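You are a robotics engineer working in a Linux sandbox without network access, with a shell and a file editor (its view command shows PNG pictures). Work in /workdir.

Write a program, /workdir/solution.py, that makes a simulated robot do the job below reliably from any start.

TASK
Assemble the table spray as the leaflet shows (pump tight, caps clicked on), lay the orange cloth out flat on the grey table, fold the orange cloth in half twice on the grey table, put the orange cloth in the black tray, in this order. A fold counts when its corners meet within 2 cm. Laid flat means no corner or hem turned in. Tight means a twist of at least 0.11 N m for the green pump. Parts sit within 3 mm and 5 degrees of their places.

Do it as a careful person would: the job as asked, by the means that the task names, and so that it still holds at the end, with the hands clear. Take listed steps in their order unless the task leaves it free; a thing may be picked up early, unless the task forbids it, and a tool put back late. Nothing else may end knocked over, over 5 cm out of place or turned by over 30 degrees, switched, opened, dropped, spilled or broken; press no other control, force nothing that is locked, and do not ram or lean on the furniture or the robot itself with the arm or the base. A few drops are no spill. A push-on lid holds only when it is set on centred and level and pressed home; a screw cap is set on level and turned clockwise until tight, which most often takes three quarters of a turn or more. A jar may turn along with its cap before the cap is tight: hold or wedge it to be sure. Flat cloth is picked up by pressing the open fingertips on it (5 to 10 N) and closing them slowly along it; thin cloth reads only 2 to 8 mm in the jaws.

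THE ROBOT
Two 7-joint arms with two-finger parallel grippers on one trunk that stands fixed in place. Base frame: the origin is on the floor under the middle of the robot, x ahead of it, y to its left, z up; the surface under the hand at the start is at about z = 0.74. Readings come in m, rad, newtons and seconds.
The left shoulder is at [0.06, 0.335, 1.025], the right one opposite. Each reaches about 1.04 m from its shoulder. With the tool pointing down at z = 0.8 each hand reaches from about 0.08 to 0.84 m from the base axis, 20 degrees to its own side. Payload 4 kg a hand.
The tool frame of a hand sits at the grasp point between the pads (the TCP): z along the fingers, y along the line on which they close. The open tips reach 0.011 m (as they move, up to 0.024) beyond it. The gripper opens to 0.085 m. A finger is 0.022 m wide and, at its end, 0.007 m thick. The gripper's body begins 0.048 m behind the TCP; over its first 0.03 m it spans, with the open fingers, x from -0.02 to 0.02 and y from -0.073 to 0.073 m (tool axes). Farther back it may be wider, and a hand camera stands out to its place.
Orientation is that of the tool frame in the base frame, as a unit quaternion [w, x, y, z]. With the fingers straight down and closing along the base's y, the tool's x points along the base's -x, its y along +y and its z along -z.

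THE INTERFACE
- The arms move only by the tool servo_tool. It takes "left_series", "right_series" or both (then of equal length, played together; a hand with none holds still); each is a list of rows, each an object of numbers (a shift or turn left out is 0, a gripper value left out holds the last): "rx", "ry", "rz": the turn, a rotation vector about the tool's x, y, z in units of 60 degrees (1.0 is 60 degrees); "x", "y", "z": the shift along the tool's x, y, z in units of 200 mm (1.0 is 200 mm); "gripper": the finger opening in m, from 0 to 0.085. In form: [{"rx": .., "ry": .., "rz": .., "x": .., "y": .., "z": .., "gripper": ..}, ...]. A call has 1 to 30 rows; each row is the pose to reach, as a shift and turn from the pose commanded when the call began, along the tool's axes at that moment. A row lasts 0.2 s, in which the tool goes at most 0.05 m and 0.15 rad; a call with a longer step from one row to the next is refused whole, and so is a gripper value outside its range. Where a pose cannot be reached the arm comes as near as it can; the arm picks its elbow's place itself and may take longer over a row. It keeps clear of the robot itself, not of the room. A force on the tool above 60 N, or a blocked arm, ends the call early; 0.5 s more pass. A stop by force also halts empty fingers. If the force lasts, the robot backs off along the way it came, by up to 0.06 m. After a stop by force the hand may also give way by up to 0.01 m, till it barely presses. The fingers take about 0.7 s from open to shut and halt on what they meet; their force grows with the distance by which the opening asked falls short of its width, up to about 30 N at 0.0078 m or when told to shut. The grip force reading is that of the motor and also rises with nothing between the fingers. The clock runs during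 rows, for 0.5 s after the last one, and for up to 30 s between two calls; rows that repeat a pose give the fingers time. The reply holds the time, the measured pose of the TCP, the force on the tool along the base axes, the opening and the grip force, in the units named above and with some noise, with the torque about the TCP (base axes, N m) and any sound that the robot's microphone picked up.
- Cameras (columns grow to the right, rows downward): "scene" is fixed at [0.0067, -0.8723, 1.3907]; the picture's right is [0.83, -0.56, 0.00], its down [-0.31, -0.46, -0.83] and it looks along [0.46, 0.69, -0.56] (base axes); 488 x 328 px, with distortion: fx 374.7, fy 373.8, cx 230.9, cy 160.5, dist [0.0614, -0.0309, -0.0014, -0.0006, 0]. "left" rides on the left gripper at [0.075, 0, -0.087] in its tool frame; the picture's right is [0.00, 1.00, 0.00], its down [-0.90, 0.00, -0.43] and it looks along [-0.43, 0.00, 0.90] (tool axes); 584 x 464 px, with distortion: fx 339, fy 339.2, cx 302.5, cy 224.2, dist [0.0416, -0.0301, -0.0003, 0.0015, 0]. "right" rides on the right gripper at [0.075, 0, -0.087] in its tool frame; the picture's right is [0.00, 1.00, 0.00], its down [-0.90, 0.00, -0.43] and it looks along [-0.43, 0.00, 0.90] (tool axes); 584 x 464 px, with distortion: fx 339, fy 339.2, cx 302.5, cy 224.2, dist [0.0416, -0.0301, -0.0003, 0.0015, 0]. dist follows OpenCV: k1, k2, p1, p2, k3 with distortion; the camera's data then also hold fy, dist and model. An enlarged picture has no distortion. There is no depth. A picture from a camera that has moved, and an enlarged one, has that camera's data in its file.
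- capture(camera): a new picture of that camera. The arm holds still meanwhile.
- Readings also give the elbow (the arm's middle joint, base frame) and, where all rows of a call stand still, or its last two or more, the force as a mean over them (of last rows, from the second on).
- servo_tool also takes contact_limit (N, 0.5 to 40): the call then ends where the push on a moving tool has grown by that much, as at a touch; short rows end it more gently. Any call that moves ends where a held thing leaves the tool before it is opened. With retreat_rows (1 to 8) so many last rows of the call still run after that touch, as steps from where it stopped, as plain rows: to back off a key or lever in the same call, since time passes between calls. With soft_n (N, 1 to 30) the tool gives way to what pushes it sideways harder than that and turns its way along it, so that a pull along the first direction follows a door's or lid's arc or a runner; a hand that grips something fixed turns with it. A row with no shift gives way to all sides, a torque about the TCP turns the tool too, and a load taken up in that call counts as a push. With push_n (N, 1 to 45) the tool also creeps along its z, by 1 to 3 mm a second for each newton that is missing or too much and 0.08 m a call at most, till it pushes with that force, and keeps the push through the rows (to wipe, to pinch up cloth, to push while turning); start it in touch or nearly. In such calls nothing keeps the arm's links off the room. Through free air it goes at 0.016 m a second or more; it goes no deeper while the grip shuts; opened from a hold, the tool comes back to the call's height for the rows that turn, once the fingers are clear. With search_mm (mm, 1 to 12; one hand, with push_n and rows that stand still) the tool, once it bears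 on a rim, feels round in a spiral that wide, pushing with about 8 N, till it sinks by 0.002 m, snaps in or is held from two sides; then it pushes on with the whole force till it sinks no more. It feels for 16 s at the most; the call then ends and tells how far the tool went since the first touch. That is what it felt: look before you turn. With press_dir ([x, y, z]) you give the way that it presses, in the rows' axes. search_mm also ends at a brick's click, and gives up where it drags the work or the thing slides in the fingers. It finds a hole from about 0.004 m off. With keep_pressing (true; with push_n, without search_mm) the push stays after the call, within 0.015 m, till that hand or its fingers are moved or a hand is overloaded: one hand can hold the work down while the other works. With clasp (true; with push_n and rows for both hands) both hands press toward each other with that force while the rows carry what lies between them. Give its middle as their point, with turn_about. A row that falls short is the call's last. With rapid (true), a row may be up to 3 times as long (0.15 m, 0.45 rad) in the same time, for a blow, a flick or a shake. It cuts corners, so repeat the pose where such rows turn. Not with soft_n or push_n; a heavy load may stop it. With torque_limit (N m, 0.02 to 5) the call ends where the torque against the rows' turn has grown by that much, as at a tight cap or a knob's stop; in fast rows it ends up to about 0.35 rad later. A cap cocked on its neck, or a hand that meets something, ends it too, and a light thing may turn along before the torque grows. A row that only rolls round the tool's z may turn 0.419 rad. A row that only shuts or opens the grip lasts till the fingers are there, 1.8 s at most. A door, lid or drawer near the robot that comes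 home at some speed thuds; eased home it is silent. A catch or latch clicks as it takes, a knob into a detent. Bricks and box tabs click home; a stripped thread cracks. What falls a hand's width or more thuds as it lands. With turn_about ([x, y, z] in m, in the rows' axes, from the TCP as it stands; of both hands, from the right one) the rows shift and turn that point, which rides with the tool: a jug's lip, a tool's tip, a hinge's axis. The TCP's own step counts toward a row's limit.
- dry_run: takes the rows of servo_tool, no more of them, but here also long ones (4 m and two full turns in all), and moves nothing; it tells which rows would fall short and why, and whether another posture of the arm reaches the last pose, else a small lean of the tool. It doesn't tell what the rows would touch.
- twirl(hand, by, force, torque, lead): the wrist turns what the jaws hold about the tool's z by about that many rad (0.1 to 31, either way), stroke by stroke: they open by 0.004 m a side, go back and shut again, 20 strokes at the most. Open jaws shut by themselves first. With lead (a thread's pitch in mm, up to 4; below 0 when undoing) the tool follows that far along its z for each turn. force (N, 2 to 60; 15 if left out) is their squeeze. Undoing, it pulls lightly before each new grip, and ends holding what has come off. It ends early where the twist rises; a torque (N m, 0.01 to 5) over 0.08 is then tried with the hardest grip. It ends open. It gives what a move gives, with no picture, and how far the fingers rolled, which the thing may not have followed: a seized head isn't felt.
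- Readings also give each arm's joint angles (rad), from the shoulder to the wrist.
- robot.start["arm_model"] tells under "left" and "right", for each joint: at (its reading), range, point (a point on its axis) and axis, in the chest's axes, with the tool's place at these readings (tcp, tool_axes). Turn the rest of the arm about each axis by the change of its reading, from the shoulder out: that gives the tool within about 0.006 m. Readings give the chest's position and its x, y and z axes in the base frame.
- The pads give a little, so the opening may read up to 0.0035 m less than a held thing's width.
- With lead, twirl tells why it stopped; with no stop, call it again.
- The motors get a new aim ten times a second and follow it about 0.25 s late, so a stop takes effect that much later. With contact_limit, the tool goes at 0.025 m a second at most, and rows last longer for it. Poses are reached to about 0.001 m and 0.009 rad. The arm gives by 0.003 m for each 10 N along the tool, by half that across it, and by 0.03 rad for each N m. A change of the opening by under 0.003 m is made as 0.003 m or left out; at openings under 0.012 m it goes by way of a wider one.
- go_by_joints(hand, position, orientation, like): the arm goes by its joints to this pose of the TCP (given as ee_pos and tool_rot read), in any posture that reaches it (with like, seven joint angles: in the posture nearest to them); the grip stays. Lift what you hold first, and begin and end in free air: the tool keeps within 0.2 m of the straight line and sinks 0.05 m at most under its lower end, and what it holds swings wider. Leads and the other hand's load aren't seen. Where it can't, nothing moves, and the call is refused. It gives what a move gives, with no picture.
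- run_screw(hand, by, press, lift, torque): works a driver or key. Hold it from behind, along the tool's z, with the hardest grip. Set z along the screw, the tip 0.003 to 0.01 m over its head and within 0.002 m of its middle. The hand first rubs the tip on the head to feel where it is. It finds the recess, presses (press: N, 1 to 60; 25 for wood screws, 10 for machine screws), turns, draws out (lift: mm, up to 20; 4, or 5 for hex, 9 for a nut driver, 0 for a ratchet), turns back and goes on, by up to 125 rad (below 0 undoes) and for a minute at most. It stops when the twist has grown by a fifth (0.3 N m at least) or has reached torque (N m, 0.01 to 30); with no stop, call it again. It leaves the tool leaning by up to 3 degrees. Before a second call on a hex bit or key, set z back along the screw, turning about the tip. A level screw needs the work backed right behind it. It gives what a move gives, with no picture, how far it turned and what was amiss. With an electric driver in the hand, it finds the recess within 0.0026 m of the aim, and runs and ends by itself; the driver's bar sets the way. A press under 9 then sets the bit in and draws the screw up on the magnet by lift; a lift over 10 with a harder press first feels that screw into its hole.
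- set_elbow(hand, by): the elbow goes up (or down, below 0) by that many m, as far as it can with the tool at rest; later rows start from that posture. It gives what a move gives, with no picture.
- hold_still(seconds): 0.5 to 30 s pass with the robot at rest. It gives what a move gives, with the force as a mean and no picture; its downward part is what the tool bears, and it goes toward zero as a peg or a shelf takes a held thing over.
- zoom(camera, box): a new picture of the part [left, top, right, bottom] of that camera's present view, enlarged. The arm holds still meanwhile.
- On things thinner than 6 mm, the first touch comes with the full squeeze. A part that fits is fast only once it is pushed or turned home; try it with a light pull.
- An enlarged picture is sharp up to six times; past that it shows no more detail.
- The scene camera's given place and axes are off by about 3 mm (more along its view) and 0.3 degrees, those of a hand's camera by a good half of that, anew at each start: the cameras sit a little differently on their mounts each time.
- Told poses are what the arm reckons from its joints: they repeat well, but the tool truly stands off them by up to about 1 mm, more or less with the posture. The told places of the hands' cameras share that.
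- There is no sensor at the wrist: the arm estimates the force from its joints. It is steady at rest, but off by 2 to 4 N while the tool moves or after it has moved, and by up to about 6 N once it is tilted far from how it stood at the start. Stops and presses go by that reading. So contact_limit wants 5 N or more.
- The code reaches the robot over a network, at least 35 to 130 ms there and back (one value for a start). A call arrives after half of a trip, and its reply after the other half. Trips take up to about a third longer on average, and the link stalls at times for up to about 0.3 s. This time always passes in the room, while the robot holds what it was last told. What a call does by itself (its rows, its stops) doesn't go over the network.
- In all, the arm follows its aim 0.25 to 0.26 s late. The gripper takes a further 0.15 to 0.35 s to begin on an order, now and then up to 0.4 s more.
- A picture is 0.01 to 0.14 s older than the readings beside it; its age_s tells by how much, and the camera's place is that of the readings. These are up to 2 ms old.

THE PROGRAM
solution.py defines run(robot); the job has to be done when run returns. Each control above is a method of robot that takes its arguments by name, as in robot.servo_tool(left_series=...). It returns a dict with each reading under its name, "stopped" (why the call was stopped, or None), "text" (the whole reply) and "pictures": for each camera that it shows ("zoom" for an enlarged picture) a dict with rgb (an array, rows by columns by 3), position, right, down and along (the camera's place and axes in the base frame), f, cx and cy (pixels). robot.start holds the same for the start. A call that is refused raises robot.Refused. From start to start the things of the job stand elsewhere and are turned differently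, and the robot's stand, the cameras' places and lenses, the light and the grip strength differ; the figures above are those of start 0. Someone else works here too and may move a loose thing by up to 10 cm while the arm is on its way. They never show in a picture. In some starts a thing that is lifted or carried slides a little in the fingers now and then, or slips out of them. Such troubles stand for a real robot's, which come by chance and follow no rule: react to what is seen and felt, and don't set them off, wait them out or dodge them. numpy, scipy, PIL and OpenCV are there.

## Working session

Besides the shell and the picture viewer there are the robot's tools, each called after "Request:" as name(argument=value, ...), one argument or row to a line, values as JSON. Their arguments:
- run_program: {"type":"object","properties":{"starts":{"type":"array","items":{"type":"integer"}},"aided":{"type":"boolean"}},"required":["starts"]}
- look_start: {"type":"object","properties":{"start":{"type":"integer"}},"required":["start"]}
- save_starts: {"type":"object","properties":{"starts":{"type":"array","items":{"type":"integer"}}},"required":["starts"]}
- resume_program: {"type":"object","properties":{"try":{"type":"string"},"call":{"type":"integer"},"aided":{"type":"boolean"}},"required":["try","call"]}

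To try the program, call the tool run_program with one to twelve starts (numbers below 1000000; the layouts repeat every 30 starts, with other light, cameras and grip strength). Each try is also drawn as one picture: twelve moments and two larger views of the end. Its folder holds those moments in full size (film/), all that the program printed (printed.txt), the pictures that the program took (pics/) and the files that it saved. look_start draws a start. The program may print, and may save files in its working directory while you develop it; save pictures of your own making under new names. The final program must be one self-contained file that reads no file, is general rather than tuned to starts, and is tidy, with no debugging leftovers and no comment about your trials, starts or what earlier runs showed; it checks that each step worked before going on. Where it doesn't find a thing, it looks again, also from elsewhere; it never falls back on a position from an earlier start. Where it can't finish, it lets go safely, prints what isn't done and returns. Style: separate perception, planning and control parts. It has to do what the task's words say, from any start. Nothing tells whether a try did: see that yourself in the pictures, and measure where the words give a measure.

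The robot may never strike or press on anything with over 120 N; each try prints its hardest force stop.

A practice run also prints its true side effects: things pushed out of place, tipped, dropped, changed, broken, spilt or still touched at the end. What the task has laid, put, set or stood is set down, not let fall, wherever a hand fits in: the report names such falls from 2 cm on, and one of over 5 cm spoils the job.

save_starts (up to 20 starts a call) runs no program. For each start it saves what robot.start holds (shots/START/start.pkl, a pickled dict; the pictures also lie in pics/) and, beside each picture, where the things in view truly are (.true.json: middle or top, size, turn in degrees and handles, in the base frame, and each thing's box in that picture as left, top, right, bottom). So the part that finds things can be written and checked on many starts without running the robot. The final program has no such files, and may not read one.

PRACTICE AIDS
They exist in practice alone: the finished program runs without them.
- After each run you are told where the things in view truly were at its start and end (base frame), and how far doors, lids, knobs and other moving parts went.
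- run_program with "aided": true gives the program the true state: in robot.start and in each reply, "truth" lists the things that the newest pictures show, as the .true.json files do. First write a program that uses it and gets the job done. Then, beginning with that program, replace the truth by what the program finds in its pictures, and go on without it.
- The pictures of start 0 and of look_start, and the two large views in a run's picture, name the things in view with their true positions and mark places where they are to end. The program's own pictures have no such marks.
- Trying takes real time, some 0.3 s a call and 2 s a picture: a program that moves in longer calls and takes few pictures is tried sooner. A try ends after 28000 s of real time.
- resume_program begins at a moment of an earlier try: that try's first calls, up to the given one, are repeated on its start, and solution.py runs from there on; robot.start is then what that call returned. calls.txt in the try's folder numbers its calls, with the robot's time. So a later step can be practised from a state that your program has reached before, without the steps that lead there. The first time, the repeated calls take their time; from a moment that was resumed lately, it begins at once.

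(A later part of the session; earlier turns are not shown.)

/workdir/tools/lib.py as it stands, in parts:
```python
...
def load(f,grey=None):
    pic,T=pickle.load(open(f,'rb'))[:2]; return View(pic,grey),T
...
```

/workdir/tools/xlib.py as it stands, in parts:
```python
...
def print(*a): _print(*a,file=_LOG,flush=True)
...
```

Request:
run_program(
  starts=[120,121,122,127,128,130,133,134,135,136,138,141],
  aided=true,
)

```text
start 120: the program ran to its end; ended at 1272 s after 503 calls; force stops 0; side effects: none; picture: runs/054_start120/film.png
truly, at the start (base frame, m): white mister bottle middle [0.606, 0.162, 0.803], turned 129.0 degrees; yellow neck ring middle [0.31, 0.251, 0.744], turned -175.0 degrees; green pump middle [0.382, 0.122, 0.809], turned -86.0 degrees; spray button middle [0.574, 0.002, 0.748], turned -100.0 degrees; blue cover middle [0.37, 0.218, 0.756], turned -163.0 degrees; orange cloth middle [0.363, -0.079, 0.756], its own corners [[0.446, -0.025, 0.745], [0.416, -0.119, 0.743], [0.431, -0.186, 0.744], [0.214, -0.052, 0.76]], 33% lying open; grey table top [0.53, -0.11, 0.74], turned -90.0 degrees; cloth tray top [0.374, -0.45, 0.744], turned -102.0 degrees; pump stand middle [0.382, 0.122, 0.786], turned -86.0 degrees; black tray middle [0.374, -0.45, 0.755], turned -102.0 degrees; leaflet middle [0.764, -0.022, 0.873], turned -92.0 degrees
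truly, at the end (base frame, m): white mister bottle middle [0.6, 0.162, 0.803], turned 130.0 degrees; yellow neck ring middle [0.6, 0.162, 0.847], turned 155.0 degrees; green pump middle [0.6, 0.162, 0.829], turned -84.0 degrees; blue cover middle [0.6, 0.162, 0.888], turned 122.0 degrees; orange cloth middle [0.365, -0.448, 0.751], its own corners [[0.308, -0.365, 0.746], [0.303, -0.367, 0.746], [0.312, -0.363, 0.756], [0.314, -0.373, 0.758]], 26% lying open; grey table top [0.53, -0.11, 0.74], turned -90.0 degrees; cloth tray top [0.374, -0.45, 0.744], turned -102.0 degrees; black tray middle [0.374, -0.45, 0.755], turned -102.0 degrees; teal cup lid middle [0.48, 0.855, 0.765], turned -90.0 degrees
The spray is assembled, and the cloth lies in the tray, folded twice.

start 121: the program ran to its end; ended at 1291 s after 487 calls; force stops 0; side effects: none; picture: runs/054_start121/film.png
truly, at the start (base frame, m): white mister bottle middle [0.492, 0.312, 0.803], turned 27.0 degrees; yellow neck ring middle [0.496, 0.222, 0.744], turned -32.0 degrees; green pump middle [0.676, 0.231, 0.809], turned -87.0 degrees; spray button middle [0.618, 0.135, 0.748], turned 144.0 degrees; blue cover middle [0.412, 0.104, 0.756], turned 83.0 degrees; orange cloth middle [0.561, -0.037, 0.756], its own corners [[0.639, 0.032, 0.751], [0.617, -0.061, 0.741], [0.66, -0.093, 0.758], [0.408, -0.033, 0.754]], 33% lying open; grey table top [0.63, -0.01, 0.74], turned -90.0 degrees; cloth tray top [0.555, -0.313, 0.744], turned -68.0 degrees; pump stand middle [0.676, 0.231, 0.786], turned -87.0 degrees; black tray middle [0.555, -0.313, 0.755], turned -68.0 degrees
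truly, at the end (base frame, m): white mister bottle middle [0.49, 0.313, 0.803], turned 28.0 degrees; yellow neck ring middle [0.49, 0.312, 0.847], turned -75.0 degrees; green pump middle [0.49, 0.313, 0.829], turned -100.0 degrees; blue cover middle [0.49, 0.313, 0.888], turned 113.0 degrees; orange cloth middle [0.559, -0.311, 0.75], its own corners [[0.462, -0.272, 0.753], [0.466, -0.276, 0.745], [0.471, -0.268, 0.745], [0.472, -0.282, 0.758]], 26% lying open; grey table top [0.63, -0.01, 0.74], turned -90.0 degrees; cloth tray top [0.555, -0.313, 0.744], turned -68.0 degrees; black tray middle [0.555, -0.313, 0.755], turned -68.0 degrees
The spray is assembled, and the cloth lies in the tray, folded twice.

start 122: the program ran to its end; ended at 1310 s after 497 calls; force stops 0; side effects: none; picture: runs/054_start122/film.png
truly, at the start (base frame, m): white mister bottle middle [0.548, 0.137, 0.803], turned 159.0 degrees; yellow neck ring middle [0.536, 0.333, 0.744], turned -175.0 degrees; green pump middle [0.47, 0.229, 0.809], turned -73.0 degrees; spray button middle [0.363, 0.277, 0.748], turned 31.0 degrees; blue cover middle [0.33, 0.325, 0.756], turned -176.0 degrees; orange cloth middle [0.437, -0.051, 0.756], its own corners [[0.527, -0.01, 0.745], [0.484, -0.1, 0.743], [0.485, -0.17, 0.741], [0.278, -0.02, 0.741]], 32% lying open; grey table top [0.58, -0.01, 0.74], turned -90.0 degrees; cloth tray top [0.465, -0.356, 0.744], turned -109.0 degrees; pump stand middle [0.47, 0.229, 0.786], turned -73.0 degrees
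truly, at the end (base frame, m): white mister bottle middle [0.549, 0.324, 0.803], turned 157.0 degrees; yellow neck ring middle [0.549, 0.324, 0.847], turned 170.0 degrees; green pump middle [0.549, 0.324, 0.829], turned -72.0 degrees; blue cover middle [0.549, 0.324, 0.888], turned 169.0 degrees; orange cloth middle [0.442, 0.06, 0.748], its own corners [[0.371, 0.133, 0.743], [0.372, 0.127, 0.741], [0.373, 0.069, 0.752], [0.368, 0.079, 0.764]], 25% lying open; grey table top [0.58, -0.01, 0.74], turned -90.0 degrees; cloth tray top [0.465, -0.356, 0.744], turned -109.0 degrees; black tray middle [0.465, -0.356, 0.755], turned -109.0 degrees; pump stand middle [0.47, 0.229, 0.786], turned -73.0 degrees
The spray is assembled, and the cloth lies in the tray, folded twice.

start 127: the program ran to its end; ended at 1469 s after 552 calls; force stops 0; side effects: none; picture: runs/054_start127/film.png
truly, at the start (base frame, m): white mister bottle middle [0.444, 0.197, 0.803], turned 16.0 degrees; yellow neck ring middle [0.486, 0.47, 0.744], turned 68.0 degrees; green pump middle [0.585, 0.415, 0.809], turned -91.0 degrees; spray button middle [0.543, 0.313, 0.748], turned 119.0 degrees; blue cover middle [0.345, 0.45, 0.756], turned -150.0 degrees; orange cloth middle [0.458, 0.057, 0.755], its own corners [[0.57, 0.086, 0.75], [0.507, -0.013, 0.741], [0.461, 0.006, 0.784], [0.329, 0.145, 0.752]], 38% lying open; grey table top [0.58, 0.09, 0.74], turned -90.0 degrees; cloth tray top [0.413, -0.227, 0.744], turned -103.0 degrees; black tray middle [0.413, -0.227, 0.755], turned -103.0 degrees; pump stand middle [0.585, 0.415, 0.786], turned -91.0 degrees; leaflet middle [0.731, 0.135, 0.873], turned -75.0 degrees
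truly, at the end (base frame, m): white mister bottle middle [0.45, 0.425, 0.803], turned 16.0 degrees; orange cloth middle [0.428, 0.169, 0.747], its own corners [[0.36, 0.238, 0.754], [0.364, 0.242, 0.741], [0.362, 0.241, 0.743], [0.373, 0.255, 0.749]], 27% lying open; cloth tray top [0.413, -0.227, 0.744], turned -103.0 degrees; pump stand middle [0.585, 0.415, 0.786], turned -91.0 degrees; black tray middle [0.413, -0.227, 0.755], turned -103.0 degrees
The spray is assembled, and the cloth lies in the tray, folded twice.

start 128: the program ran to its end; ended at 1294 s after 480 calls; force stops 0; side effects: none; picture: runs/054_start128/film.png
truly, at the start (base frame, m): white mister bottle middle [0.552, 0.056, 0.803], turned -22.0 degrees; yellow neck ring middle [0.624, 0.118, 0.744], turned -15.0 degrees; green pump middle [0.659, 0.189, 0.809], turned -98.0 degrees; spray button middle [0.486, 0.246, 0.748], turned -52.0 degrees; blue cover middle [0.487, 0.067, 0.756], turned -76.0 degrees; orange cloth middle [0.57, -0.155, 0.755], its own corners [[0.662, -0.119, 0.745], [0.618, -0.2, 0.741], [0.62, -0.255, 0.744], [0.417, -0.115, 0.746]], 37% lying open; grey table top [0.68, -0.11, 0.74], turned -90.0 degrees; cloth tray top [0.613, -0.478, 0.744], turned -104.0 degrees; pump stand middle [0.659, 0.189, 0.786], turned -98.0 degrees
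truly, at the end (base frame, m): white mister bottle middle [0.568, 0.136, 0.763], turned 20.0 degrees; yellow neck ring middle [0.579, 0.094, 0.758], turned -173.0 degrees; green pump middle [0.575, 0.111, 0.76], turned -161.0 degrees; blue cover middle [0.59, 0.055, 0.756], turned 47.0 degrees; orange cloth middle [0.578, -0.068, 0.747], its own corners [[0.51, 0.0, 0.75], [0.516, 0.009, 0.748], [0.505, -0.006, 0.756], [0.519, 0.016, 0.751]], 27% lying open; grey table top [0.68, -0.11, 0.74], turned -90.0 degrees; cloth tray top [0.613, -0.478, 0.744], turned -104.0 degrees; black tray middle [0.613, -0.478, 0.755], turned -104.0 degrees
The spray is assembled, and the cloth lies in the tray, folded twice.

start 130: the program ran to its end; ended at 1430 s after 549 calls; force stops 0; side effects: none; picture: runs/054_start130/film.png
truly, at the start (base frame, m): white mister bottle middle [0.308, 0.217, 0.803], turned 14.0 degrees; yellow neck ring middle [0.463, 0.138, 0.744], turned -99.0 degrees; green pump middle [0.494, 0.286, 0.809], turned -88.0 degrees; spray button middle [0.478, 0.05, 0.748], turned 63.0 degrees; blue cover middle [0.569, 0.031, 0.756], turned 135.0 degrees; orange cloth middle [0.452, -0.092, 0.76], its own corners [[0.551, -0.053, 0.746], [0.497, -0.144, 0.741], [0.511, -0.142, 0.741], [0.324, -0.016, 0.753]], 27% lying open; grey table top [0.58, -0.06, 0.74], turned -90.0 degrees; cloth tray top [0.548, -0.379, 0.744], turned -125.0 degrees; pump stand middle [0.494, 0.286, 0.786], turned -88.0 degrees; black tray middle [0.548, -0.379, 0.755], turned -125.0 degrees; leaflet middle [0.791, 0.078, 0.873], turned -87.0 degrees
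truly, at the end (base frame, m): white mister bottle middle [0.301, 0.351, 0.803], turned 14.0 degrees; green pump middle [0.301, 0.351, 0.829], turned -132.0 degrees; blue cover middle [0.301, 0.351, 0.888], turned 135.0 degrees; orange cloth middle [0.442, 0.001, 0.744], its own corners [[0.379, 0.153, 0.741], [0.352, 0.136, 0.744], [0.382, -0.153, 0.742], [0.427, -0.127, 0.741]], 52% lying open; grey table top [0.58, -0.06, 0.74], turned -90.0 degrees; cloth tray top [0.548, -0.379, 0.744], turned -125.0 degrees; black tray middle [0.548, -0.379, 0.755], turned -125.0 degrees; pump stand middle [0.494, 0.286, 0.786], turned -88.0 degrees
The spray is assembled, and the cloth lies in the tray, folded twice.

start 133: the program ran to its end; ended at 1293 s after 484 calls; force stops 0; side effects: none; picture: runs/054_start133/film.png
truly, at the start (base frame, m): white mister bottle middle [0.424, 0.259, 0.803], turned -6.0 degrees; yellow neck ring middle [0.473, 0.333, 0.744], turned 42.0 degrees; green pump middle [0.35, 0.341, 0.809], turned -121.0 degrees; spray button middle [0.631, 0.387, 0.748], turned 74.0 degrees; blue cover middle [0.535, 0.168, 0.756], turned -140.0 degrees; orange cloth middle [0.406, 0.005, 0.755], its own corners [[0.512, 0.031, 0.752], [0.445, -0.045, 0.741], [0.461, -0.091, 0.747], [0.26, 0.072, 0.745]], 39% lying open; grey table top [0.53, 0.04, 0.74], turned -90.0 degrees; cloth tray top [0.334, -0.278, 0.744], turned -98.0 degrees; pump stand middle [0.35, 0.341, 0.786], turned -121.0 degrees; leaflet middle [0.708, 0.115, 0.873], turned -86.0 degrees; black tray middle [0.334, -0.278, 0.755], turned -98.0 degrees
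truly, at the end (base frame, m): white mister bottle middle [0.428, 0.401, 0.803], turned -6.0 degrees; yellow neck ring middle [0.429, 0.401, 0.847], turned 15.0 degrees; green pump middle [0.428, 0.401, 0.829], turned -144.0 degrees; blue cover middle [0.428, 0.401, 0.888], turned -141.0 degrees; orange cloth middle [0.399, 0.136, 0.747], its own corners [[0.339, 0.197, 0.755], [0.336, 0.208, 0.742], [0.329, 0.211, 0.741], [0.328, 0.213, 0.761]], 26% lying open; grey table top [0.53, 0.04, 0.74], turned -90.0 degrees; cloth tray top [0.334, -0.278, 0.744], turned -98.0 degrees; pump stand middle [0.35, 0.341, 0.786], turned -121.0 degrees; black tray middle [0.334, -0.278, 0.755], turned -98.0 degrees
The spray is assembled, and the cloth lies in the tray, folded twice.

start 134: the program ran to its end; ended at 1326 s after 536 calls; force stops 0; side effects: none; picture: runs/054_start134/film.png
truly, at the start (base frame, m): white mister bottle middle [0.559, 0.239, 0.803], turned -135.0 degrees; yellow neck ring middle [0.537, 0.167, 0.744], turned 40.0 degrees; green pump middle [0.678, 0.253, 0.809], turned -119.0 degrees; spray button middle [0.395, 0.238, 0.748], turned -135.0 degrees; blue cover middle [0.535, 0.415, 0.756], turned 168.0 degrees; orange cloth middle [0.557, -0.037, 0.76], its own corners [[0.64, 0.013, 0.75], [0.617, -0.085, 0.741], [0.633, -0.063, 0.742], [0.411, -0.007, 0.754]], 24% lying open; grey table top [0.63, -0.01, 0.74], turned -90.0 degrees; cloth tray top [0.467, -0.305, 0.744], turned -92.0 degrees; pump stand middle [0.678, 0.253, 0.786], turned -119.0 degrees; black tray middle [0.467, -0.305, 0.755], turned -92.0 degrees; leaflet middle [0.773, -0.043, 0.873], turned -72.0 degrees
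truly, at the end (base frame, m): white mister bottle middle [0.553, 0.526, 0.803], turned -135.0 degrees; green pump middle [0.553, 0.526, 0.829], turned -133.0 degrees; blue cover middle [0.553, 0.526, 0.888], turned 137.0 degrees; orange cloth middle [0.473, -0.312, 0.75], its own corners [[0.412, -0.225, 0.759], [0.41, -0.236, 0.757], [0.413, -0.242, 0.746], [0.408, -0.24, 0.752]], 26% lying open; grey table top [0.63, -0.01, 0.74], turned -90.0 degrees; cloth tray top [0.467, -0.305, 0.744], turned -92.0 degrees; black tray middle [0.467, -0.305, 0.755], turned -92.0 degrees
The spray is assembled, and the cloth lies in the tray, folded twice.

start 135: the program ran to its end; ended at 1604 s after 597 calls; force stops 0; side effects: none; picture: runs/054_start135/film.png
truly, at the start (base frame, m): white mister bottle middle [0.591, 0.24, 0.803], turned 8.0 degrees; yellow neck ring middle [0.54, 0.304, 0.744], turned 42.0 degrees; green pump middle [0.401, 0.363, 0.809], turned -106.0 degrees; spray button middle [0.337, 0.205, 0.748], turned 50.0 degrees; blue cover middle [0.463, 0.174, 0.756], turned -169.0 degrees; orange cloth middle [0.512, -0.001, 0.754], its own corners [[0.602, 0.033, 0.748], [0.567, -0.059, 0.742], [0.57, -0.128, 0.742], [0.356, 0.052, 0.746]], 43% lying open; grey table top [0.58, 0.04, 0.74], turned -90.0 degrees; cloth tray top [0.535, -0.299, 0.744], turned -58.0 degrees; pump stand middle [0.401, 0.363, 0.786], turned -106.0 degrees; black tray middle [0.535, -0.299, 0.755], turned -58.0 degrees
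truly, at the end (base frame, m): white mister bottle middle [0.599, 0.424, 0.803], turned 11.0 degrees; yellow neck ring middle [0.599, 0.424, 0.847], turned 30.0 degrees; green pump middle [0.599, 0.424, 0.829], turned -58.0 degrees; blue cover middle [0.599, 0.424, 0.888], turned -173.0 degrees; orange cloth middle [0.443, 0.145, 0.749], its own corners [[0.386, 0.14, 0.752], [0.373, 0.22, 0.741], [0.374, 0.225, 0.745], [0.366, 0.164, 0.762]], 25% lying open; grey table top [0.58, 0.04, 0.74], turned -90.0 degrees; cloth tray top [0.535, -0.299, 0.744], turned -59.0 degrees; pump stand middle [0.401, 0.363, 0.786], turned -106.0 degrees; black tray middle [0.535, -0.299, 0.755], turned -59.0 degrees
The spray is assembled, and the cloth lies in the tray, folded twice.

start 136: the program ran to its end; ended at 1508 s after 554 calls; force stops 0; side effects: none; picture: runs/054_start136/film.png
truly, at the start (base frame, m): white mister bottle middle [0.338, 0.277, 0.803], turned -94.0 degrees; yellow neck ring middle [0.519, 0.211, 0.744], turned -73.0 degrees; green pump middle [0.473, 0.384, 0.809], turned -87.0 degrees; spray button middle [0.547, 0.345, 0.748], turned -6.0 degrees; blue cover middle [0.317, 0.21, 0.756], turned 73.0 degrees; orange cloth middle [0.485, 0.003, 0.756], its own corners [[0.568, 0.051, 0.748], [0.539, -0.038, 0.743], [0.546, -0.114, 0.741], [0.323, 0.006, 0.745]], 36% lying open; grey table top [0.58, 0.04, 0.74], turned -90.0 degrees; cloth tray top [0.454, -0.257, 0.744], turned -83.0 degrees; pump stand middle [0.473, 0.384, 0.786], turned -87.0 degrees; black tray middle [0.454, -0.257, 0.755], turned -83.0 degrees; leaflet middle [0.738, -0.013, 0.873], turned -93.0 degrees
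truly, at the end (base frame, m): white mister bottle middle [0.346, 0.475, 0.803], turned -94.0 degrees; blue cover middle [0.346, 0.475, 0.888], turned 118.0 degrees; orange cloth middle [0.436, 0.14, 0.744], its own corners [[0.367, 0.289, 0.741], [0.36, -0.006, 0.749], [0.367, -0.005, 0.746], [0.388, 0.291, 0.754]], 51% lying open; grey table top [0.58, 0.04, 0.74], turned -90.0 degrees; cloth tray top [0.454, -0.257, 0.744], turned -83.0 degrees; pump stand middle [0.473, 0.384, 0.786], turned -87.0 degrees; black tray middle [0.454, -0.257, 0.755], turned -83.0 degrees
The spray is assembled, and the cloth lies in the tray, folded twice.

start 138: the program ran to its end; ended at 469 s after 244 calls; force stops 0; side effects: none; picture: runs/054_start138/film.png
truly, at the start (base frame, m): white mister bottle middle [0.59, 0.06, 0.803], turned 36.0 degrees; yellow neck ring middle [0.605, 0.162, 0.744], turned 18.0 degrees; green pump middle [0.498, 0.167, 0.809], turned -75.0 degrees; spray button middle [0.436, 0.093, 0.748], turned 27.0 degrees; blue cover middle [0.37, 0.317, 0.756], turned -146.0 degrees; orange cloth middle [0.463, -0.086, 0.757], its own corners [[0.565, -0.06, 0.751], [0.506, -0.138, 0.741], [0.469, -0.204, 0.782], [0.311, -0.04, 0.742]], 34% lying open; grey table top [0.58, -0.06, 0.74], turned -90.0 degrees; cloth tray top [0.506, -0.43, 0.744], turned -99.0 degrees; pump stand middle [0.498, 0.167, 0.786], turned -75.0 degrees; black tray middle [0.506, -0.43, 0.755], turned -99.0 degrees; leaflet middle [0.748, 0.088, 0.873], turned -88.0 degrees
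truly, at the end (base frame, m): white mister bottle middle [0.352, 0.053, 0.803], turned 38.0 degrees; yellow neck ring middle [0.603, 0.163, 0.744], turned 16.0 degrees; green pump middle [0.498, 0.167, 0.809], turned -75.0 degrees; spray button middle [0.436, 0.093, 0.748], turned 27.0 degrees; blue cover middle [0.37, 0.317, 0.756], turned -146.0 degrees; orange cloth middle [0.463, -0.086, 0.757], its own corners [[0.565, -0.06, 0.751], [0.506, -0.138, 0.741], [0.469, -0.204, 0.782], [0.311, -0.04, 0.742]], 34% lying open; grey table top [0.58, -0.06, 0.74], turned -90.0 degrees; cloth tray top [0.506, -0.43, 0.744], turned -99.0 degrees; black tray middle [0.506, -0.43, 0.755], turned -99.0 degrees
Stopped: the bottle does not stay in the hand. Not done: assembling the spray; laying the cloth flat, folding it twice and putting it in the tray.

start 141: the program ran to its end; ended at 210 s after 91 calls; force stops 0; side effects: none; picture: runs/054_start141/film.png
truly, at the start (base frame, m): white mister bottle middle [0.523, 0.468, 0.803], turned 118.0 degrees; yellow neck ring middle [0.378, 0.338, 0.744], turned 48.0 degrees; green pump middle [0.635, 0.325, 0.809], turned -77.0 degrees; spray button middle [0.489, 0.396, 0.748], turned -68.0 degrees; blue cover middle [0.505, 0.178, 0.756], turned 88.0 degrees; orange cloth middle [0.626, 0.089, 0.757], its own corners [[0.715, 0.135, 0.746], [0.695, 0.035, 0.744], [0.701, 0.005, 0.741], [0.479, 0.086, 0.762]], 31% lying open; grey table top [0.68, 0.09, 0.74], turned -90.0 degrees; cloth tray top [0.559, -0.244, 0.744], turned -102.0 degrees; pump stand middle [0.635, 0.325, 0.786], turned -77.0 degrees; black tray middle [0.559, -0.244, 0.755], turned -102.0 degrees
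truly, at the end (base frame, m): white mister bottle middle [0.523, 0.468, 0.803], turned 118.0 degrees; yellow neck ring middle [0.378, 0.338, 0.744], turned 47.0 degrees; green pump middle [0.635, 0.325, 0.809], turned -77.0 degrees; spray button middle [0.489, 0.396, 0.748], turned -68.0 degrees; blue cover middle [0.505, 0.178, 0.756], turned 88.0 degrees; orange cloth middle [0.626, 0.089, 0.757], its own corners [[0.715, 0.135, 0.746], [0.695, 0.035, 0.744], [0.701, 0.005, 0.741], [0.479, 0.086, 0.762]], 31% lying open; grey table top [0.68, 0.09, 0.74], turned -90.0 degrees; cloth tray top [0.559, -0.244, 0.744], turned -102.0 degrees; pump stand middle [0.635, 0.325, 0.786], turned -77.0 degrees; black tray middle [0.559, -0.244, 0.755], turned -102.0 degrees
Stopped: the bottle cannot be held. Not done: assembling the spray; laying the cloth flat, folding it twice and putting it in the tray.
```

```bash
cd /workdir; for d in runs/054_*; do echo "== $d"; grep -E "^(F1|F2|ST |ROUND|FAILED|HOOKFAIL|GONE|SEARCHED|UNWOUND|MAT)" $d/log.txt | sed "s/{'opening': //; s/'lean': //; s/'flap': //; s/np.float64//g" | cut -c1-70 | tr '\n' '|'; echo; done
```

```text
== runs/054_start120
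MAT Mat(end=(0.52), y=(-0.11999999999999983))|GONE left spray button|MAT Mat(end=(0.52), y=(-0.11999999999999983))|UNWOUND right|UNWOUND left|F1 True true 4|F2 0.056, 4.0, 0.048} est 11 true 15|ST est 13 true 13 True|ROUND 0 True 728.7|F1 True true 5|F2 0.052, 6.0, 0.042} est 14 true 16|ST est 18 true 13 True|ROUND 1 True 1269.7|
== runs/054_start121
MAT Mat(end=(0.6020000000000002), y=(0.015000000000000291))|MAT Mat(end=(0.6020000000000002), y=(0.015000000000000291))|F1 True true 9|F2 0.052, 6.0, 0.042} est 17 true 21|ST est 46 true 39 True|ROUND 0 False 488.2|F1 True true 14|F2 0.044, 6.5, 0.031} est 17 true 16|ST est 14 true 11 True|ROUND 1 True 991.2|F1 True true 8|F2 0.056, 4.0, 0.048} est 16 true 16|ST est 16 true 14 True|ROUND 2 True 1287.5|
== runs/054_start122
UNWOUND left|MAT Mat(end=(0.5500000000000002), y=(-0.014999999999999736))|SEARCHED yellow ring 0|UNWOUND left|MAT Mat(end=(0.5500000000000002), y=(-0.014999999999999736))|F1 True true 4|F2 0.056, 4.0, 0.048} est 99 true 21|ROUND 0 False 738.7|F1 True true 5|F2 0.056, 4.0, 0.048} est 99 true 74|ROUND 1 False 1095.8|F1 True true 8|F2 0.056, 4.0, 0.048} est 99 true 64|ROUND 2 False 1305.9|
== runs/054_start127
MAT Mat(end=(0.5330000000000001), y=(0.09000000000000036))|MAT Mat(end=(0.5330000000000001), y=(0.09000000000000036))|F1 True true 11|F2 0.044, 6.5, 0.031} est 31 true 22|ROUND 0 False 497.4|F1 False true 10|ROUND 1 False 919.8|F1 True true 9|F2 0.056, 4.0, 0.048} est 33 true 21|ROUND 2 False 1466.2|
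== runs/054_start128
MAT Mat(end=(0.6480000000000002), y=(-0.14999999999999986))|UNWOUND right|MAT Mat(end=(0.6480000000000002), y=(-0.14999999999999986))|UNWOUND left|UNWOUND right|F1 True true 6|F2 0.056, 4.0, 0.048} est 12 true 15|ST est 27 true 15 True|ROUND 0 False 881.1|F1 False true 13|ROUND 1 False 1051.1|F1 True true 12|F2 0.052, 6.0, 0.042} est 34 true 26|ROUND 2 False 1290.1|
== runs/054_start130
MAT Mat(end=(0.5520000000000002), y=(2.7755575615628914e-16))|MAT Mat(end=(0.5520000000000002), y=(2.7755575615628914e-16))|F1 True true 13|F2 0.044, 6.5, 0.031} est 20 true 17|ST est 28 true 24 True|ROUND 0 False 517.1|F1 True true 3|F2 0.044, 6.5, 0.031} est 12 true 9|ST est 14 true 13 True|ROUND 1 True 966.6|F1 False true 52|ROUND 2 False 1426.6|
== runs/054_start133
MAT Mat(end=(0.505), y=(0.06000000000000033))|GONE left spray button|UNWOUND right|SEARCHED spray button 0|UNWOUND right|MAT Mat(end=(0.505), y=(0.06000000000000033))|F1 True true 14|F2 0.052, 6.0, 0.042} est 21 true 14|ST est 21 true 18 True|ROUND 0 True 592.2|F1 True true 8|F2 0.056, 4.0, 0.048} est 99 true 70|ROUND 1 False 908.8|UNWOUND right|F1 True true 12|F2 0.052, 6.0, 0.042} est 27 true 19|ROUND 2 False 1288.8|
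== runs/054_start134
UNWOUND left|MAT Mat(end=(0.5720000000000002), y=(0.19500000000000045))|UNWOUND left|UNWOUND left|MAT Mat(end=(0.5720000000000002), y=(0.19500000000000045))|F1 True true 4|F2 0.056, 4.0, 0.048} est 99 true 73|ROUND 0 False 504.7|F1 True true 8|F2 0.052, 6.0, 0.042} est 27 true 19|ROUND 1 False 1002.3|F1 True true 5|F2 0.044, 6.5, 0.031} est 14 true 21|ST est 24 true 17 True|ROUND 2 False 1324.0|
== runs/054_start135
UNWOUND left|MAT Mat(end=(0.5480000000000002), y=(0.07500000000000034))|SEARCHED spray button 0|UNWOUND left|MAT Mat(end=(0.5480000000000002), y=(0.07500000000000034))|F1 True true 6|F2 0.052, 6.0, 0.042} est 20 true 23|ST est 40 true 33 True|ROUND 0 False 686.7|F1 True true 4|F2 0.056, 4.0, 0.048} est 18 true 15|ST est 15 true 11 True|ROUND 1 True 992.4|UNWOUND left|F1 True true 15|F2 0.056, 4.0, 0.048} est 77 true 86|ROUND 2 False 1600.5|
== runs/054_start136
MAT Mat(end=(0.5460000000000002), y=(0.1350000000000004))|GONE right green pump|MAT Mat(end=(0.5460000000000002), y=(0.1350000000000004))|F1 False true 12|ROUND 0 False 593.0|F1 True true 11|F2 0.056, 4.0, 0.048} est 16 true 19|ST est 21 true 19 True|ROUND 1 True 1029.8|UNWOUND left|F1 False true 21|ROUND 2 False 1504.8|
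== runs/054_start138
MAT Mat(end=(0.5500000000000002), y=(-0.0899999999999998))|UNWOUND left|UNWOUND left|UNWOUND left|UNWOUND left|UNWOUND left|UNWOUND left|UNWOUND left|UNWOUND left|UNWOUND left|UNWOUND left|UNWOUND left|UNWOUND left|UNWOUND left|UNWOUND left|UNWOUND left|
== runs/054_start141
MAT Mat(end=(0.6670000000000003), y=(0.07500000000000034))|UNWOUND right|UNWOUND right|UNWOUND right|UNWOUND right|
```

```bash
cd /workdir && grep -n "" runs/054_start141/log.txt | sed -n '1,400p' | grep -A22 -m1 "MAT" | cut -c1-330 | tail -12; echo ...; tail -32 runs/054_start141/log.txt | head -14 | cut -c1-420
```

```text
20:  [43] 70.6 servo {'contact_limit': 7} L [0.3791, 0.337, 0.7653] y180 l[0. 0.] J[-0.2, 0.6, -0.3, 2.3, 0.5, 0.3, -0.5] F[-1.1, -0.9, 2.8] o0.0524 g0  
21:  [44] 71.6 servo  L [0.3788, 0.3379, 0.7656] y180 l[ 0. -0.] J[-0.2, 0.6, -0.3, 2.3, 0.5, 0.3, -0.5] F[-0.4, -0.6, 1.9] o0.0524 g0  
22:  [45] 72.6 servo  L [0.3789, 0.3367, 0.7654] y180 l[-0.  0.] J[-0.2, 0.6, -0.3, 2.3, 0.5, 0.3, -0.5] F[0.4, -0.4, 2.1] o0.0524 g0  
23:  [46] 73.6 servo  L [0.379, 0.3368, 0.7655] y180 l[-0.  0.] J[-0.2, 0.6, -0.3, 2.3, 0.5, 0.3, -0.5] F[0.4, -0.3, 2.0] o0.0524 g0  
24:  [47] 75.0 servo  L [0.379, 0.3368, 0.7656] y180 l[-0.  0.] J[-0.2, 0.6, -0.3, 2.3, 0.5, 0.3, -0.5] F[0.4, -0.5, 2.2] o0.0312 g42  
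25:  [48] 75.8 servo  L [0.3779, 0.338, 0.7758] y180 l[ 0. -0.] J[-0.3, 0.6, -0.3, 2.3, 0.5, 0.4, -0.5] F[-2.4, -0.2, 0.6] o0.0312 g43  
26:TOOK yellow ring 0.0
27:  [49] 78.3 servo  L [0.4524, 0.4458, 1.0294] y195 l[-0.  0.] J[-0.7, 0.3, -0.5, 1.6, 0.2, 1.3, -0.1] F[0.6, -0.2, 0.3] o0.0312 g43  
28:  [52] 80.0 servo  L [0.4092, 0.54, 1.0406] y180 l[ 0. -0.] J[-0.9, 0.3, -0.5, 1.6, 0.1, 1.3, 0.4] F[0.1, -1.2, 1.8] o0.0312 g43  
29:  [53] 86.1 servo  R [0.5109, 0.4345, 0.9385] y204 l[40. 18.] J[1.2, 1.4, 0.0, 0.0, 0.6, 1.2, -0.9] F[0.2, -0.6, -0.2] o0.0852 g0  {'right hand out of reach, approached as far as the arm can': 'row 23 (row 23: joint 4 at its end (1 is at the shoulder); short by 0.029 m and 0.017 rad)'}
30:  [54] 92.9 servo  R [0.4094, -0.5404, 1.0385] y180 l[-0.  0.] J[-0.3, 0.3, 0.3, 1.6, -0.1, 1.3, 0.6] F[0.2, -1.0, -1.7] o0.0852 g0  
31:  [55] 95.4 go_by {'hand': 'right', 'position': [0.41, -0.54, 1.04], 'orientation': [0.0, 1.0, -6.123233995736766e-17, 0.0], 'like': [-0.5, 0.35, 0.0, 1.55, 0.0, 1.3, 0.3]} R [0.4106, -0.5394, 1.0403] y180 l[-0. -0.] J[-0.7, 0.3, -0.2, 1.6, 0.1, 1.3, 0.5] F[1.2, -0.5, -0.2] o0.0852 g0  
...
UNWOUND right
  [56] 101.8 servo  R [0.5076, 0.4376, 0.9426] y203 l[41. 19.] J[1.2, 1.4, -0.3, 0.0, 0.8, 1.2, -0.9] F[0.9, 0.0, -1.8] o0.0852 g0  {'right hand out of reach, approached as far as the arm can': 'row 23 (row 23: joint 4 at its end (1 is at the shoulder); short by 0.024 m and 0.017 rad)'}
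  [57] 107.6 servo  R [0.414, -0.5412, 1.0392] y180 l[-0.  0.] J[-0.7, 0.3, -0.2, 1.6, 0.0, 1.3, 0.5] F[1.3, -1.9, -0.1] o0.0852 g0  
  [58] 108.8 servo  L [0.4515, 0.4474, 1.0306] y195 l[-0.  0.] J[-0.6, 0.3, -0.5, 1.6, 0.1, 1.3, -0.1] F[0.2, -0.2, 0.4] o0.0312 g42  
  [61] 110.4 servo  L [0.4101, 0.5406, 1.0399] y180 l[ 0. -0.] J[-0.9, 0.3, -0.4, 1.6, 0.1, 1.3, 0.4] F[1.9, 0.3, 1.5] o0.0312 g43  
  [62] 116.5 servo  R [0.5111, 0.4337, 0.9342] y204 l[40. 18.] J[1.2, 1.4, -0.2, 0.1, 0.8, 1.2, -0.9] F[-0.5, -0.4, -1.0] o0.0852 g0  {'right hand out of reach, approached as far as the arm can': 'row 24 (row 24: joint 4 at its end (1 is at the shoulder); short by 0.029 m and 0.017 rad)'}
  [63] 123.0 servo  R [0.4088, -0.54, 1.0398] y180 l[0. 0.] J[-0.5, 0.2, 0.1, 1.6, -0.0, 1.3, 0.6] F[0.7, -1.6, 1.2] o0.0852 g0  
  [64] 125.1 go_by {'hand': 'right', 'position': [0.41, -0.54, 1.04], 'orientation': [0.0, 1.0, -6.123233995736766e-17, 0.0], 'like': [-0.5, 0.35, 0.0, 1.55, 0.0, 1.3, 0.3]} R [0.4106, -0.54, 1.0397] y180 l[ 0. -0.] J[-0.7, 0.3, -0.2, 1.6, 0.0, 1.3, 0.5] F[-0.7, -2.5, 1.6] o0.0852 g0  
UNWOUND right
  [65] 131.2 servo  R [0.5082, 0.4344, 0.9393] y203 l[40. 18.] J[1.2, 1.4, -0.2, 0.0, 0.8, 1.2, -0.9] F[-1.3, -1.2, -2.5] o0.0852 g0  {'right hand out of reach, approached as far as the arm can': 'row 24 (row 24: joint 4 at its end (1 is at the shoulder); short by 0.028 m and 0.017 rad)'}
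  [66] 137.8 servo  R [0.4071, -0.5393, 1.0407] y180 l[0. 0.] J[-0.5, 0.2, 0.0, 1.6, -0.0, 1.3, 0.6] F[-1.1, -1.6, -1.1] o0.0852 g0  
  [67] 139.0 servo  L [0.4511, 0.4471, 1.0295] y195 l[-0.  0.] J[-0.7, 0.3, -0.5, 1.6, 0.1, 1.3, -0.1] F[1.1, 0.5, 0.4] o0.0312 g43  
  [70] 140.5 servo  L [0.4095, 0.5407, 1.0407] y180 l[0. 0.] J[-0.9, 0.3, -0.5, 1.6, 0.1, 1.3, 0.4] F[-0.7, 0.4, -0.1] o0.0312 g42  
  [71] 146.8 servo  R [0.5111, 0.4331, 0.9329] y203 l[40. 18.] J[1.2, 1.4, -0.2, 0.0, 0.7, 1.2, -0.9] F[0.9, 1.1, -0.1] o0.0852 g0  {'right hand out of reach, approached as far as the arm can': 'row 24 (row 24: joint 4 at its end (1 is at the shoulder); short by 0.029 m and 0.017 rad)'}
```

```bash
cd /workdir && grep -n -E "TOOK|HOOK|UNWOUND" runs/054_start138/log.txt | head -5; awk '/TOOK/{f=1} f' runs/054_start138/log.txt | head -24 | cut -c1-400
```

```text
27:TOOK yellow ring 0.0
36:UNWOUND left
41:UNWOUND left
46:UNWOUND left
62:UNWOUND left
TOOK yellow ring 0.0
  [47] 80.5 servo  L [0.297, 0.1046, 1.0302] y135 l[0. 0.] J[-0.2, 0.2, -1.1, 1.8, 0.2, 1.2, -0.2] F[-0.3, 1.2, 0.8] o0.0311 g35  
  [50] 84.2 servo  L [0.4101, 0.5392, 1.0386] y180 l[-0. -0.] J[-0.9, 0.3, -0.5, 1.6, 0.2, 1.3, 0.4] F[-1.4, 0.6, 0.8] o0.0311 g35  
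  [51] 91.5 servo  R [0.3374, 0.0514, 0.9357] y180 l[74.  0.] J[1.6, 0.8, -0.1, 2.1, 1.5, 1.4, -2.9] F[-2.1, 2.9, 1.4] o0.0851 g0  
  [53] 99.1 servo {'contact_limit': 12} R [0.339, 0.0513, 0.7962] y180 l[74. -0.] J[1.1, 1.4, -0.8, 2.0, 1.8, 2.0, -3.1] F[0.0, 0.8, 0.4] o0.0851 g0  
  [54] 102.6 servo  R [0.3388, 0.0514, 0.7965] y180 l[74. -0.] J[1.1, 1.4, -0.8, 2.0, 1.8, 2.0, -3.1] F[-0.1, 0.7, 0.4] o0.0395 g33  
  [55] 105.4 servo  L [0.3068, 0.1456, 1.0306] y139 l[0. 0.] J[-0.4, 0.1, -1.1, 1.9, 0.1, 1.2, -0.0] F[0.0, 0.8, -0.1] o0.0311 g35  {'left hand out of reach, approached as far as the arm can': 'row 10 (row 10: the arm would meet the other arm; short by 0.044 m and 0.07 rad)'}
  [56] 108.0 servo  L [0.4115, 0.5412, 1.0402] y180 l[-0. -0.] J[-0.9, 0.3, -0.5, 1.6, 0.2, 1.3, 0.4] F[0.0, 0.2, -0.1] o0.0311 g35  
  [57] 110.4 go_by {'hand': 'left', 'position': [0.41, 0.54, 1.04], 'orientation': [0.0, 1.0, -6.123233995736766e-17, 0.0], 'like': [-0.5, 0.35, 0.0, 1.55, 0.0, 1.3, 0.3]} L [0.4101, 0.5396, 1.0402] y180 l[-0.  0.] J[-0.7, 0.3, -0.2, 1.6, 0.1, 1.3, 0.5] F[-0.4, -0.2, -1.4] o0.0311 g35  
UNWOUND left
  [58] 113.4 servo  L [0.3055, 0.1451, 1.0312] y139 l[-0. -0.] J[-0.1, 0.1, -0.7, 1.9, 0.0, 1.2, 0.0] F[-0.5, -1.4, -0.8] o0.0311 g35  {'left hand out of reach, approached as far as the arm can': 'row 11 (row 11: the arm would meet the other arm; short by 0.042 m and 0.07 rad)'}
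  [60] 114.3 servo  L [0.3057, 0.1454, 1.0312] y139 l[-0. -0.] J[-0.1, 0.1, -0.7, 1.9, 0.0, 1.2, 0.0] F[-0.4, -1.6, -0.8] o0.0311 g35  {'left hand out of reach, approached as far as the arm can': 'row 1 (row 1: the arm would meet the other arm; short by 0.036 m and 0.07 rad)'}
  [61] 117.7 servo  L [0.4108, 0.5389, 1.0409] y180 l[-0. -0.] J[-0.7, 0.3, -0.2, 1.6, 0.0, 1.3, 0.5] F[0.7, 0.6, -0.8] o0.0311 g34  
  [62] 119.2 go_by {'hand': 'left', 'position': [0.41, 0.54, 1.04], 'orientation': [0.0, 1.0, -6.123233995736766e-17, 0.0], 'like': [-0.5, 0.35, 0.0, 1.55, 0.0, 1.3, 0.3]} L [0.4103, 0.5397, 1.0401] y180 l[-0. -0.] J[-0.7, 0.3, -0.2, 1.6, 0.0, 1.3, 0.5] F[0.8, 0.5, -1.0] o0.0311 g35  
UNWOUND left
  [63] 121.9 servo  L [0.3095, 0.1458, 1.029] y139 l[0. 0.] J[-0.0, 0.1, -0.7, 1.9, 0.1, 1.2, 0.0] F[0.1, 0.0, 1.2] o0.0311 g35  {'left hand out of reach, approached as far as the arm can': 'row 10 (row 10: the arm would meet the other arm; short by 0.037 m and 0.07 rad)'}
  [65] 122.8 servo  L [0.3094, 0.146, 1.0291] y139 l[0. 0.] J[-0.0, 0.1, -0.7, 1.9, 0.1, 1.2, 0.0] F[0.2, -0.2, 1.3] o0.0311 g35  {'left hand out of reach, approached as far as the arm can': 'row 1 (row 1: the arm would meet the other arm; short by 0.038 m and 0.07 rad)'}
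  [66] 126.4 servo  L [0.4098, 0.5391, 1.0391] y180 l[-0. -0.] J[-0.7, 0.3, -0.2, 1.6, 0.0, 1.3, 0.5] F[0.1, -0.4, -1.0] o0.0311 g35  
  [67] 128.1 go_by {'hand': 'left', 'position': [0.41, 0.54, 1.04], 'orientation': [0.0, 1.0, -6.123233995736766e-17, 0.0], 'like': [-0.5, 0.35, 0.0, 1.55, 0.0, 1.3, 0.3]} L [0.4105, 0.5404, 1.0401] y180 l[-0. -0.] J[-0.7, 0.3, -0.2, 1.6, 0.0, 1.3, 0.5] F[0.3, 0.4, -0.8] o0.0311 g35  
UNWOUND left
  [68] 130.9 servo  L [0.3089, 0.1459, 1.0279] y139 l[0. 0.] J[-0.0, 0.1, -0.7, 1.9, 0.1, 1.2, 0.0] F[0.8, 0.7, -0.5] o0.0311 g35  {'left hand out of reach, approached as far as the arm can': 'row 10 (row 10: the arm would meet the other arm; short by 0.039 m and 0.07 rad)'}
  [70] 134.5 servo  L [0.4106, 0.5393, 1.0402] y180 l[-0.  0.] J[-0.7, 0.3, -0.2, 1.6, 0.1, 1.3, 0.5] F[1.4, 0.8, 0.7] o0.0311 g35  
  [71] 136.1 servo  R [0.3388, 0.0513, 0.7965] y180 l[74. -0.] J[1.1, 1.4, -0.8, 2.0, 1.8, 2.0, -3.1] F[0.9, 1.4, 0.5] o0.0851 g0  
  [72] 137.9 servo  R [0.3365, 0.0488, 0.9345] y180 l[74.  0.] J[1.2, 0.9, -0.6, 2.1, 1.6, 1.8, -2.9] F[0.8, 1.9, 0.8] o0.0851 g0  
```

```bash
cd /workdir && python3 - <<'E'
import pickle,glob
last=None
for f in sorted(glob.glob('runs/054_start128/*.pkl')):
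    T=pickle.load(open(f,'rb'))[1]; b=T.get('white mister bottle')
    s=(b['centre'],b['tilt']) if b else None
    if s!=last: print(f[-12:],s); last=s
E
grep -n -E "^(STAGE|MAT|ROOM|HOOK gap)" runs/054_start128/log.txt | cut -c1-420 | head -14
```

```text
/002_cap.pkl ([0.552, 0.056, 0.803], 0)
/043_cap.pkl ([0.551, 0.057, 0.804], 0)
080_zoom.pkl ([0.55, 0.057, 0.804], 0)
/082_cap.pkl ([0.551, 0.057, 0.804], 0)
/100_cap.pkl ([0.55, 0.058, 0.804], 0)
/107_cap.pkl ([0.551, 0.058, 0.803], 0)
/126_cap.pkl ([0.551, 0.058, 0.804], 0)
127_zoom.pkl ([0.551, 0.058, 0.803], 0)
/135_cap.pkl ([0.551, 0.058, 0.804], 0)
/141_cap.pkl ([0.551, 0.058, 0.803], 0)
/156_cap.pkl ([0.549, 0.201, 0.803], 0)
/436_cap.pkl ([0.568, 0.136, 0.763], 95)
7:ROOM 0.3280000000000002 Block(xy=array([ 0.8661, -0.0389]), angle=-14.206963996401495, half=(0.0965, np.float64(0.22003890072314655)), height=0.265, slope=np.float64(0.5842017094231113), hollow=False) Block(xy=array([ 0.6062, -0.4775]), angle=76.0, half=(0.11, 0.11), height=0.03, slope=0.0, hollow=False) {'bottle': array([0.553, 0.06 ]), 'yellow ring': array([0.625 , 0.1215]), 'green pump': array([0.6595, 0.1905]),
8:MAT Mat(end=np.float64(0.6480000000000002), y=np.float64(-0.14999999999999986))
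33:HOOK gap yellow ring 0.0 rel [0, 0] off 0 tilt 0 | bottle tilt 0
54:HOOK gap green pump 0.001199999999999997 rel [-1, 0] off 0 tilt 0 | bottle tilt 0
74:HOOK gap spray button 0.0 rel [0, 0] off 0 tilt 0 | bottle tilt 0
104:HOOK gap blue cover 0.0007999999999999986 rel [0, 0] off 0 tilt 0 | bottle tilt 0
122:MAT Mat(end=np.float64(0.6480000000000002), y=np.float64(-0.14999999999999986))
123:STAGE lay 358.4
193:STAGE undo 562.4
261:STAGE f1 774.8
279:STAGE f2 821.1
293:STAGE st 845.7
312:STAGE undo 881.1
323:STAGE lay 913.1
```

```bash
cd /workdir && grep -A22 -B3 -m1 "^  \[42[0-9]\]" runs/054_start128/log.txt | sed 's/ J\[[^]]*\]//g' | cut -c1-260; ls runs/054_start128/*.pkl | tail -22 | head -8
```

```text
  [417] 1120.9 servo  L [0.6477, -0.0082, 0.7764] y270 l[ -0. -12.] F[-0.9, -1.7, -0.7] o0.0548 g0 R [0.6475, -0.1445, 0.777] y90 l[ 0. 12.] F[2.3, 1.5, 0.5] o0.0557 g0  
  [418] 1123.1 servo  L [0.6475, -0.0012, 0.8709] y270 l[  0. -12.] F[-2.4, -1.7, -0.9] o0.0548 g0 R [0.6473, -0.1517, 0.8703] y90 l[ 0. 12.] F[1.6, 0.2, -0.7] o0.0557 g0  
  [419] 1127.4 servo  L [0.408, 0.5393, 1.039] y180 l[ 0. -0.] F[-1.4, -0.6, 0.5] o0.0548 g0  
  [420] 1131.4 servo  R [0.4924, -0.0771, 1.1369] y180 l[16. -0.] F[1.9, -0.3, -0.8] o0.0851 g0  
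SEEN lay t 1131.4 sides [284, 147, 299, 149] gaps [0, 5, 1, 5] area 0.0440 hem 0.69 0 True | true 0.51 err1 23 err2 299 tray [-61, 394]
  [423] 1136.8 servo  L [0.6804, -0.1305, 0.811] y189 l[15.  2.] F[-2.1, -0.7, -0.7] o0.04 g0 R [0.4147, -0.156, 1.0202] y183 l[15.  1.] F[1.5, 0.6, -0.3] o0.0405 g0  {'heard': 'thud'}
  [424] 1138.7 servo  L [0.6805, -0.1303, 0.8121] y189 l[15.  1.] F[-1.9, 0.2, -0.4] o0.04 g0 R [0.4151, -0.1568, 0.8119] y184 l[15.  2.] F[1.3, 0.2, 0.9] o0.0405 g0  
  [425] 1141.0 servo {'contact_limit': 15} L [0.6801, -0.1314, 0.7723] y190 l[15.  1.] F[-0.7, 0.5, -1.3] o0.04 g0 R [0.4148, -0.1569, 0.7723] y184 l[15.  2.] F[2.1, 1.6, 0.3] o0.0405 g0  
  [426] 1143.0 servo {'push_n': 7.0} L [0.6837, -0.1322, 0.7675] y190 l[15.  1.] F[-4.0, 1.2, 6.3] o0.04 g1 R [0.4175, -0.1567, 0.7654] y184 l[15.  2.] F[-0.4, 2.2, 6.8] o0.0405 g0  
  [427] 1151.8 servo {'push_n': 7.0} L [0.6839, -0.1329, 0.7691] y190 l[15.  1.] F[-3.6, 0.4, 6.3] o0.0029 g12 R [0.4187, -0.1562, 0.7674] y184 l[15.  2.] F[0.9, 2.1, 6.6] o0.0064 g4  
PINCH True [3, 6]
  [428] 1156.0 servo  L [0.4093, -0.0235, 1.0996] y270 l[-0.  0.] F[-0.2, -0.6, 0.2] o0.0029 g13 R [0.4073, -0.274, 1.1026] y270 l[-0. -0.] F[1.3, -0.5, -1.0] o0.0024 g33  
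  [429] 1158.1 servo {'contact_limit': 5} L [0.4073, -0.0101, 1.1041] y270 l[-0. -0.] F[-2.9, -3.2, 0.1] o0.0029 g13 R [0.4072, -0.2889, 1.1046] y270 l[-0.  0.] F[-0.6, 2.9, -0.5] o0.0024 g33 r 6 (left hand): TOUCH 
  [430] 1160.1 servo  L [0.335, -0.0098, 1.0734] y270 l[-15.   0.] F[-1.5, -2.0, 0.2] o0.0029 g13 R [0.3346, -0.2866, 1.0734] y270 l[-15.  -0.] F[1.9, 0.1, 0.5] o0.0024 g33  
  [431] 1166.5 servo  L [0.6491, -0.0106, 0.7783] y270 l[-0.  0.] F[-1.2, -1.1, -0.2] o0.0024 g13 R [0.6472, -0.2855, 0.7751] y270 l[-0.  0.] F[2.8, 0.8, -0.1] o0.0024 g34  
  [432] 1168.3 servo  L [0.6488, -0.0105, 0.7782] y270 l[0. 0.] F[-0.4, 0.0, -0.6] o0.0557 g0 R [0.6476, -0.2857, 0.7758] y270 l[-0.  0.] F[2.9, -0.2, 0.2] o0.0557 g0  
  [433] 1170.3 servo  L [0.6489, -0.0104, 0.8733] y270 l[0. 0.] F[-1.6, -1.0, -0.7] o0.0557 g0 R [0.6471, -0.2858, 0.8712] y270 l[-0.  0.] F[2.6, 1.4, 0.7] o0.0557 g0  
  [434] 1174.3 servo  L [0.411, 0.5401, 1.041] y180 l[0. 0.] F[-1.4, -0.1, -1.0] o0.0557 g0  
  [435] 1178.5 servo  R [0.4914, -0.1499, 1.1362] y180 l[15.  0.] F[2.3, 0.7, -0.1] o0.0851 g0  
  [437] 1179.7 servo  R [0.4705, -0.1464, 1.1862] y180 l[15. -0.] F[0.6, 0.6, 1.7] o0.0851 g0  
SEEN lay t 1179.7 sides [272, 297, 296, 299] gaps [0, 0, 3, 4] area 0.0842 hem 0.83 0 True | true 0.97 err1 294 err2 417 tray [-93, 331]
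  [440] 1184.5 servo  L [0.4048, -0.0051, 1.021] y267 l[-0.  0.] F[-0.3, -2.3, 0.0] o0.0396 g0 R [0.3881, -0.2731, 1.02] y87 l[0. 0.] F[1.4, 0.9, -0.3] o0.0405 g0  
  [441] 1186.5 servo  L [0.4062, -0.0019, 0.813] y267 l[ 0. -0.] F[-1.0, -1.1, -0.4] o0.0396 g0 R [0.3872, -0.2738, 0.813] y87 l[-0.  0.] F[1.9, 1.9, -0.3] o0.0405 g0  
  [442] 1188.8 servo {'contact_limit': 15} L [0.4051, -0.004, 0.7731] y267 l[ 0. -0.] F[-1.2, 0.1, 0.2] o0.0396 g0 R [0.3888, -0.2731, 0.7729] y88 l[-0.  0.] F[0.9, -0.8, 1.4] o0.0405 g0  
  [443] 1190.8 servo {'push_n': 7.0} L [0.4062, -0.0045, 0.7638] y267 l[ 0. -0.] F[-2.1, -0.1, 6.0] o0.04 g1 R [0.3903, -0.2732, 0.7636] y87 l[ 0. -0.] F[1.1, -1.7, 6.9] o0.0411 g1  
  [444] 1195.8 servo {'push_n': 7.0} L [0.4078, -0.0057, 0.7671] y267 l[ 0. -0.] F[0.6, -0.2, 7.3] o0.0035 g33 R [0.3913, -0.2729, 0.7677] y87 l[0. 0.] F[4.2, -0.3, 7.3] o0.0029 g33  
runs/054_start128/336_zoom.pkl
runs/054_start128/347_cap.pkl
runs/054_start128/348_zoom.pkl
runs/054_start128/362_cap.pkl
runs/054_start128/363_zoom.pkl
runs/054_start128/378_cap.pkl
runs/054_start128/379_zoom.pkl
runs/054_start128/392_cap.pkl
```

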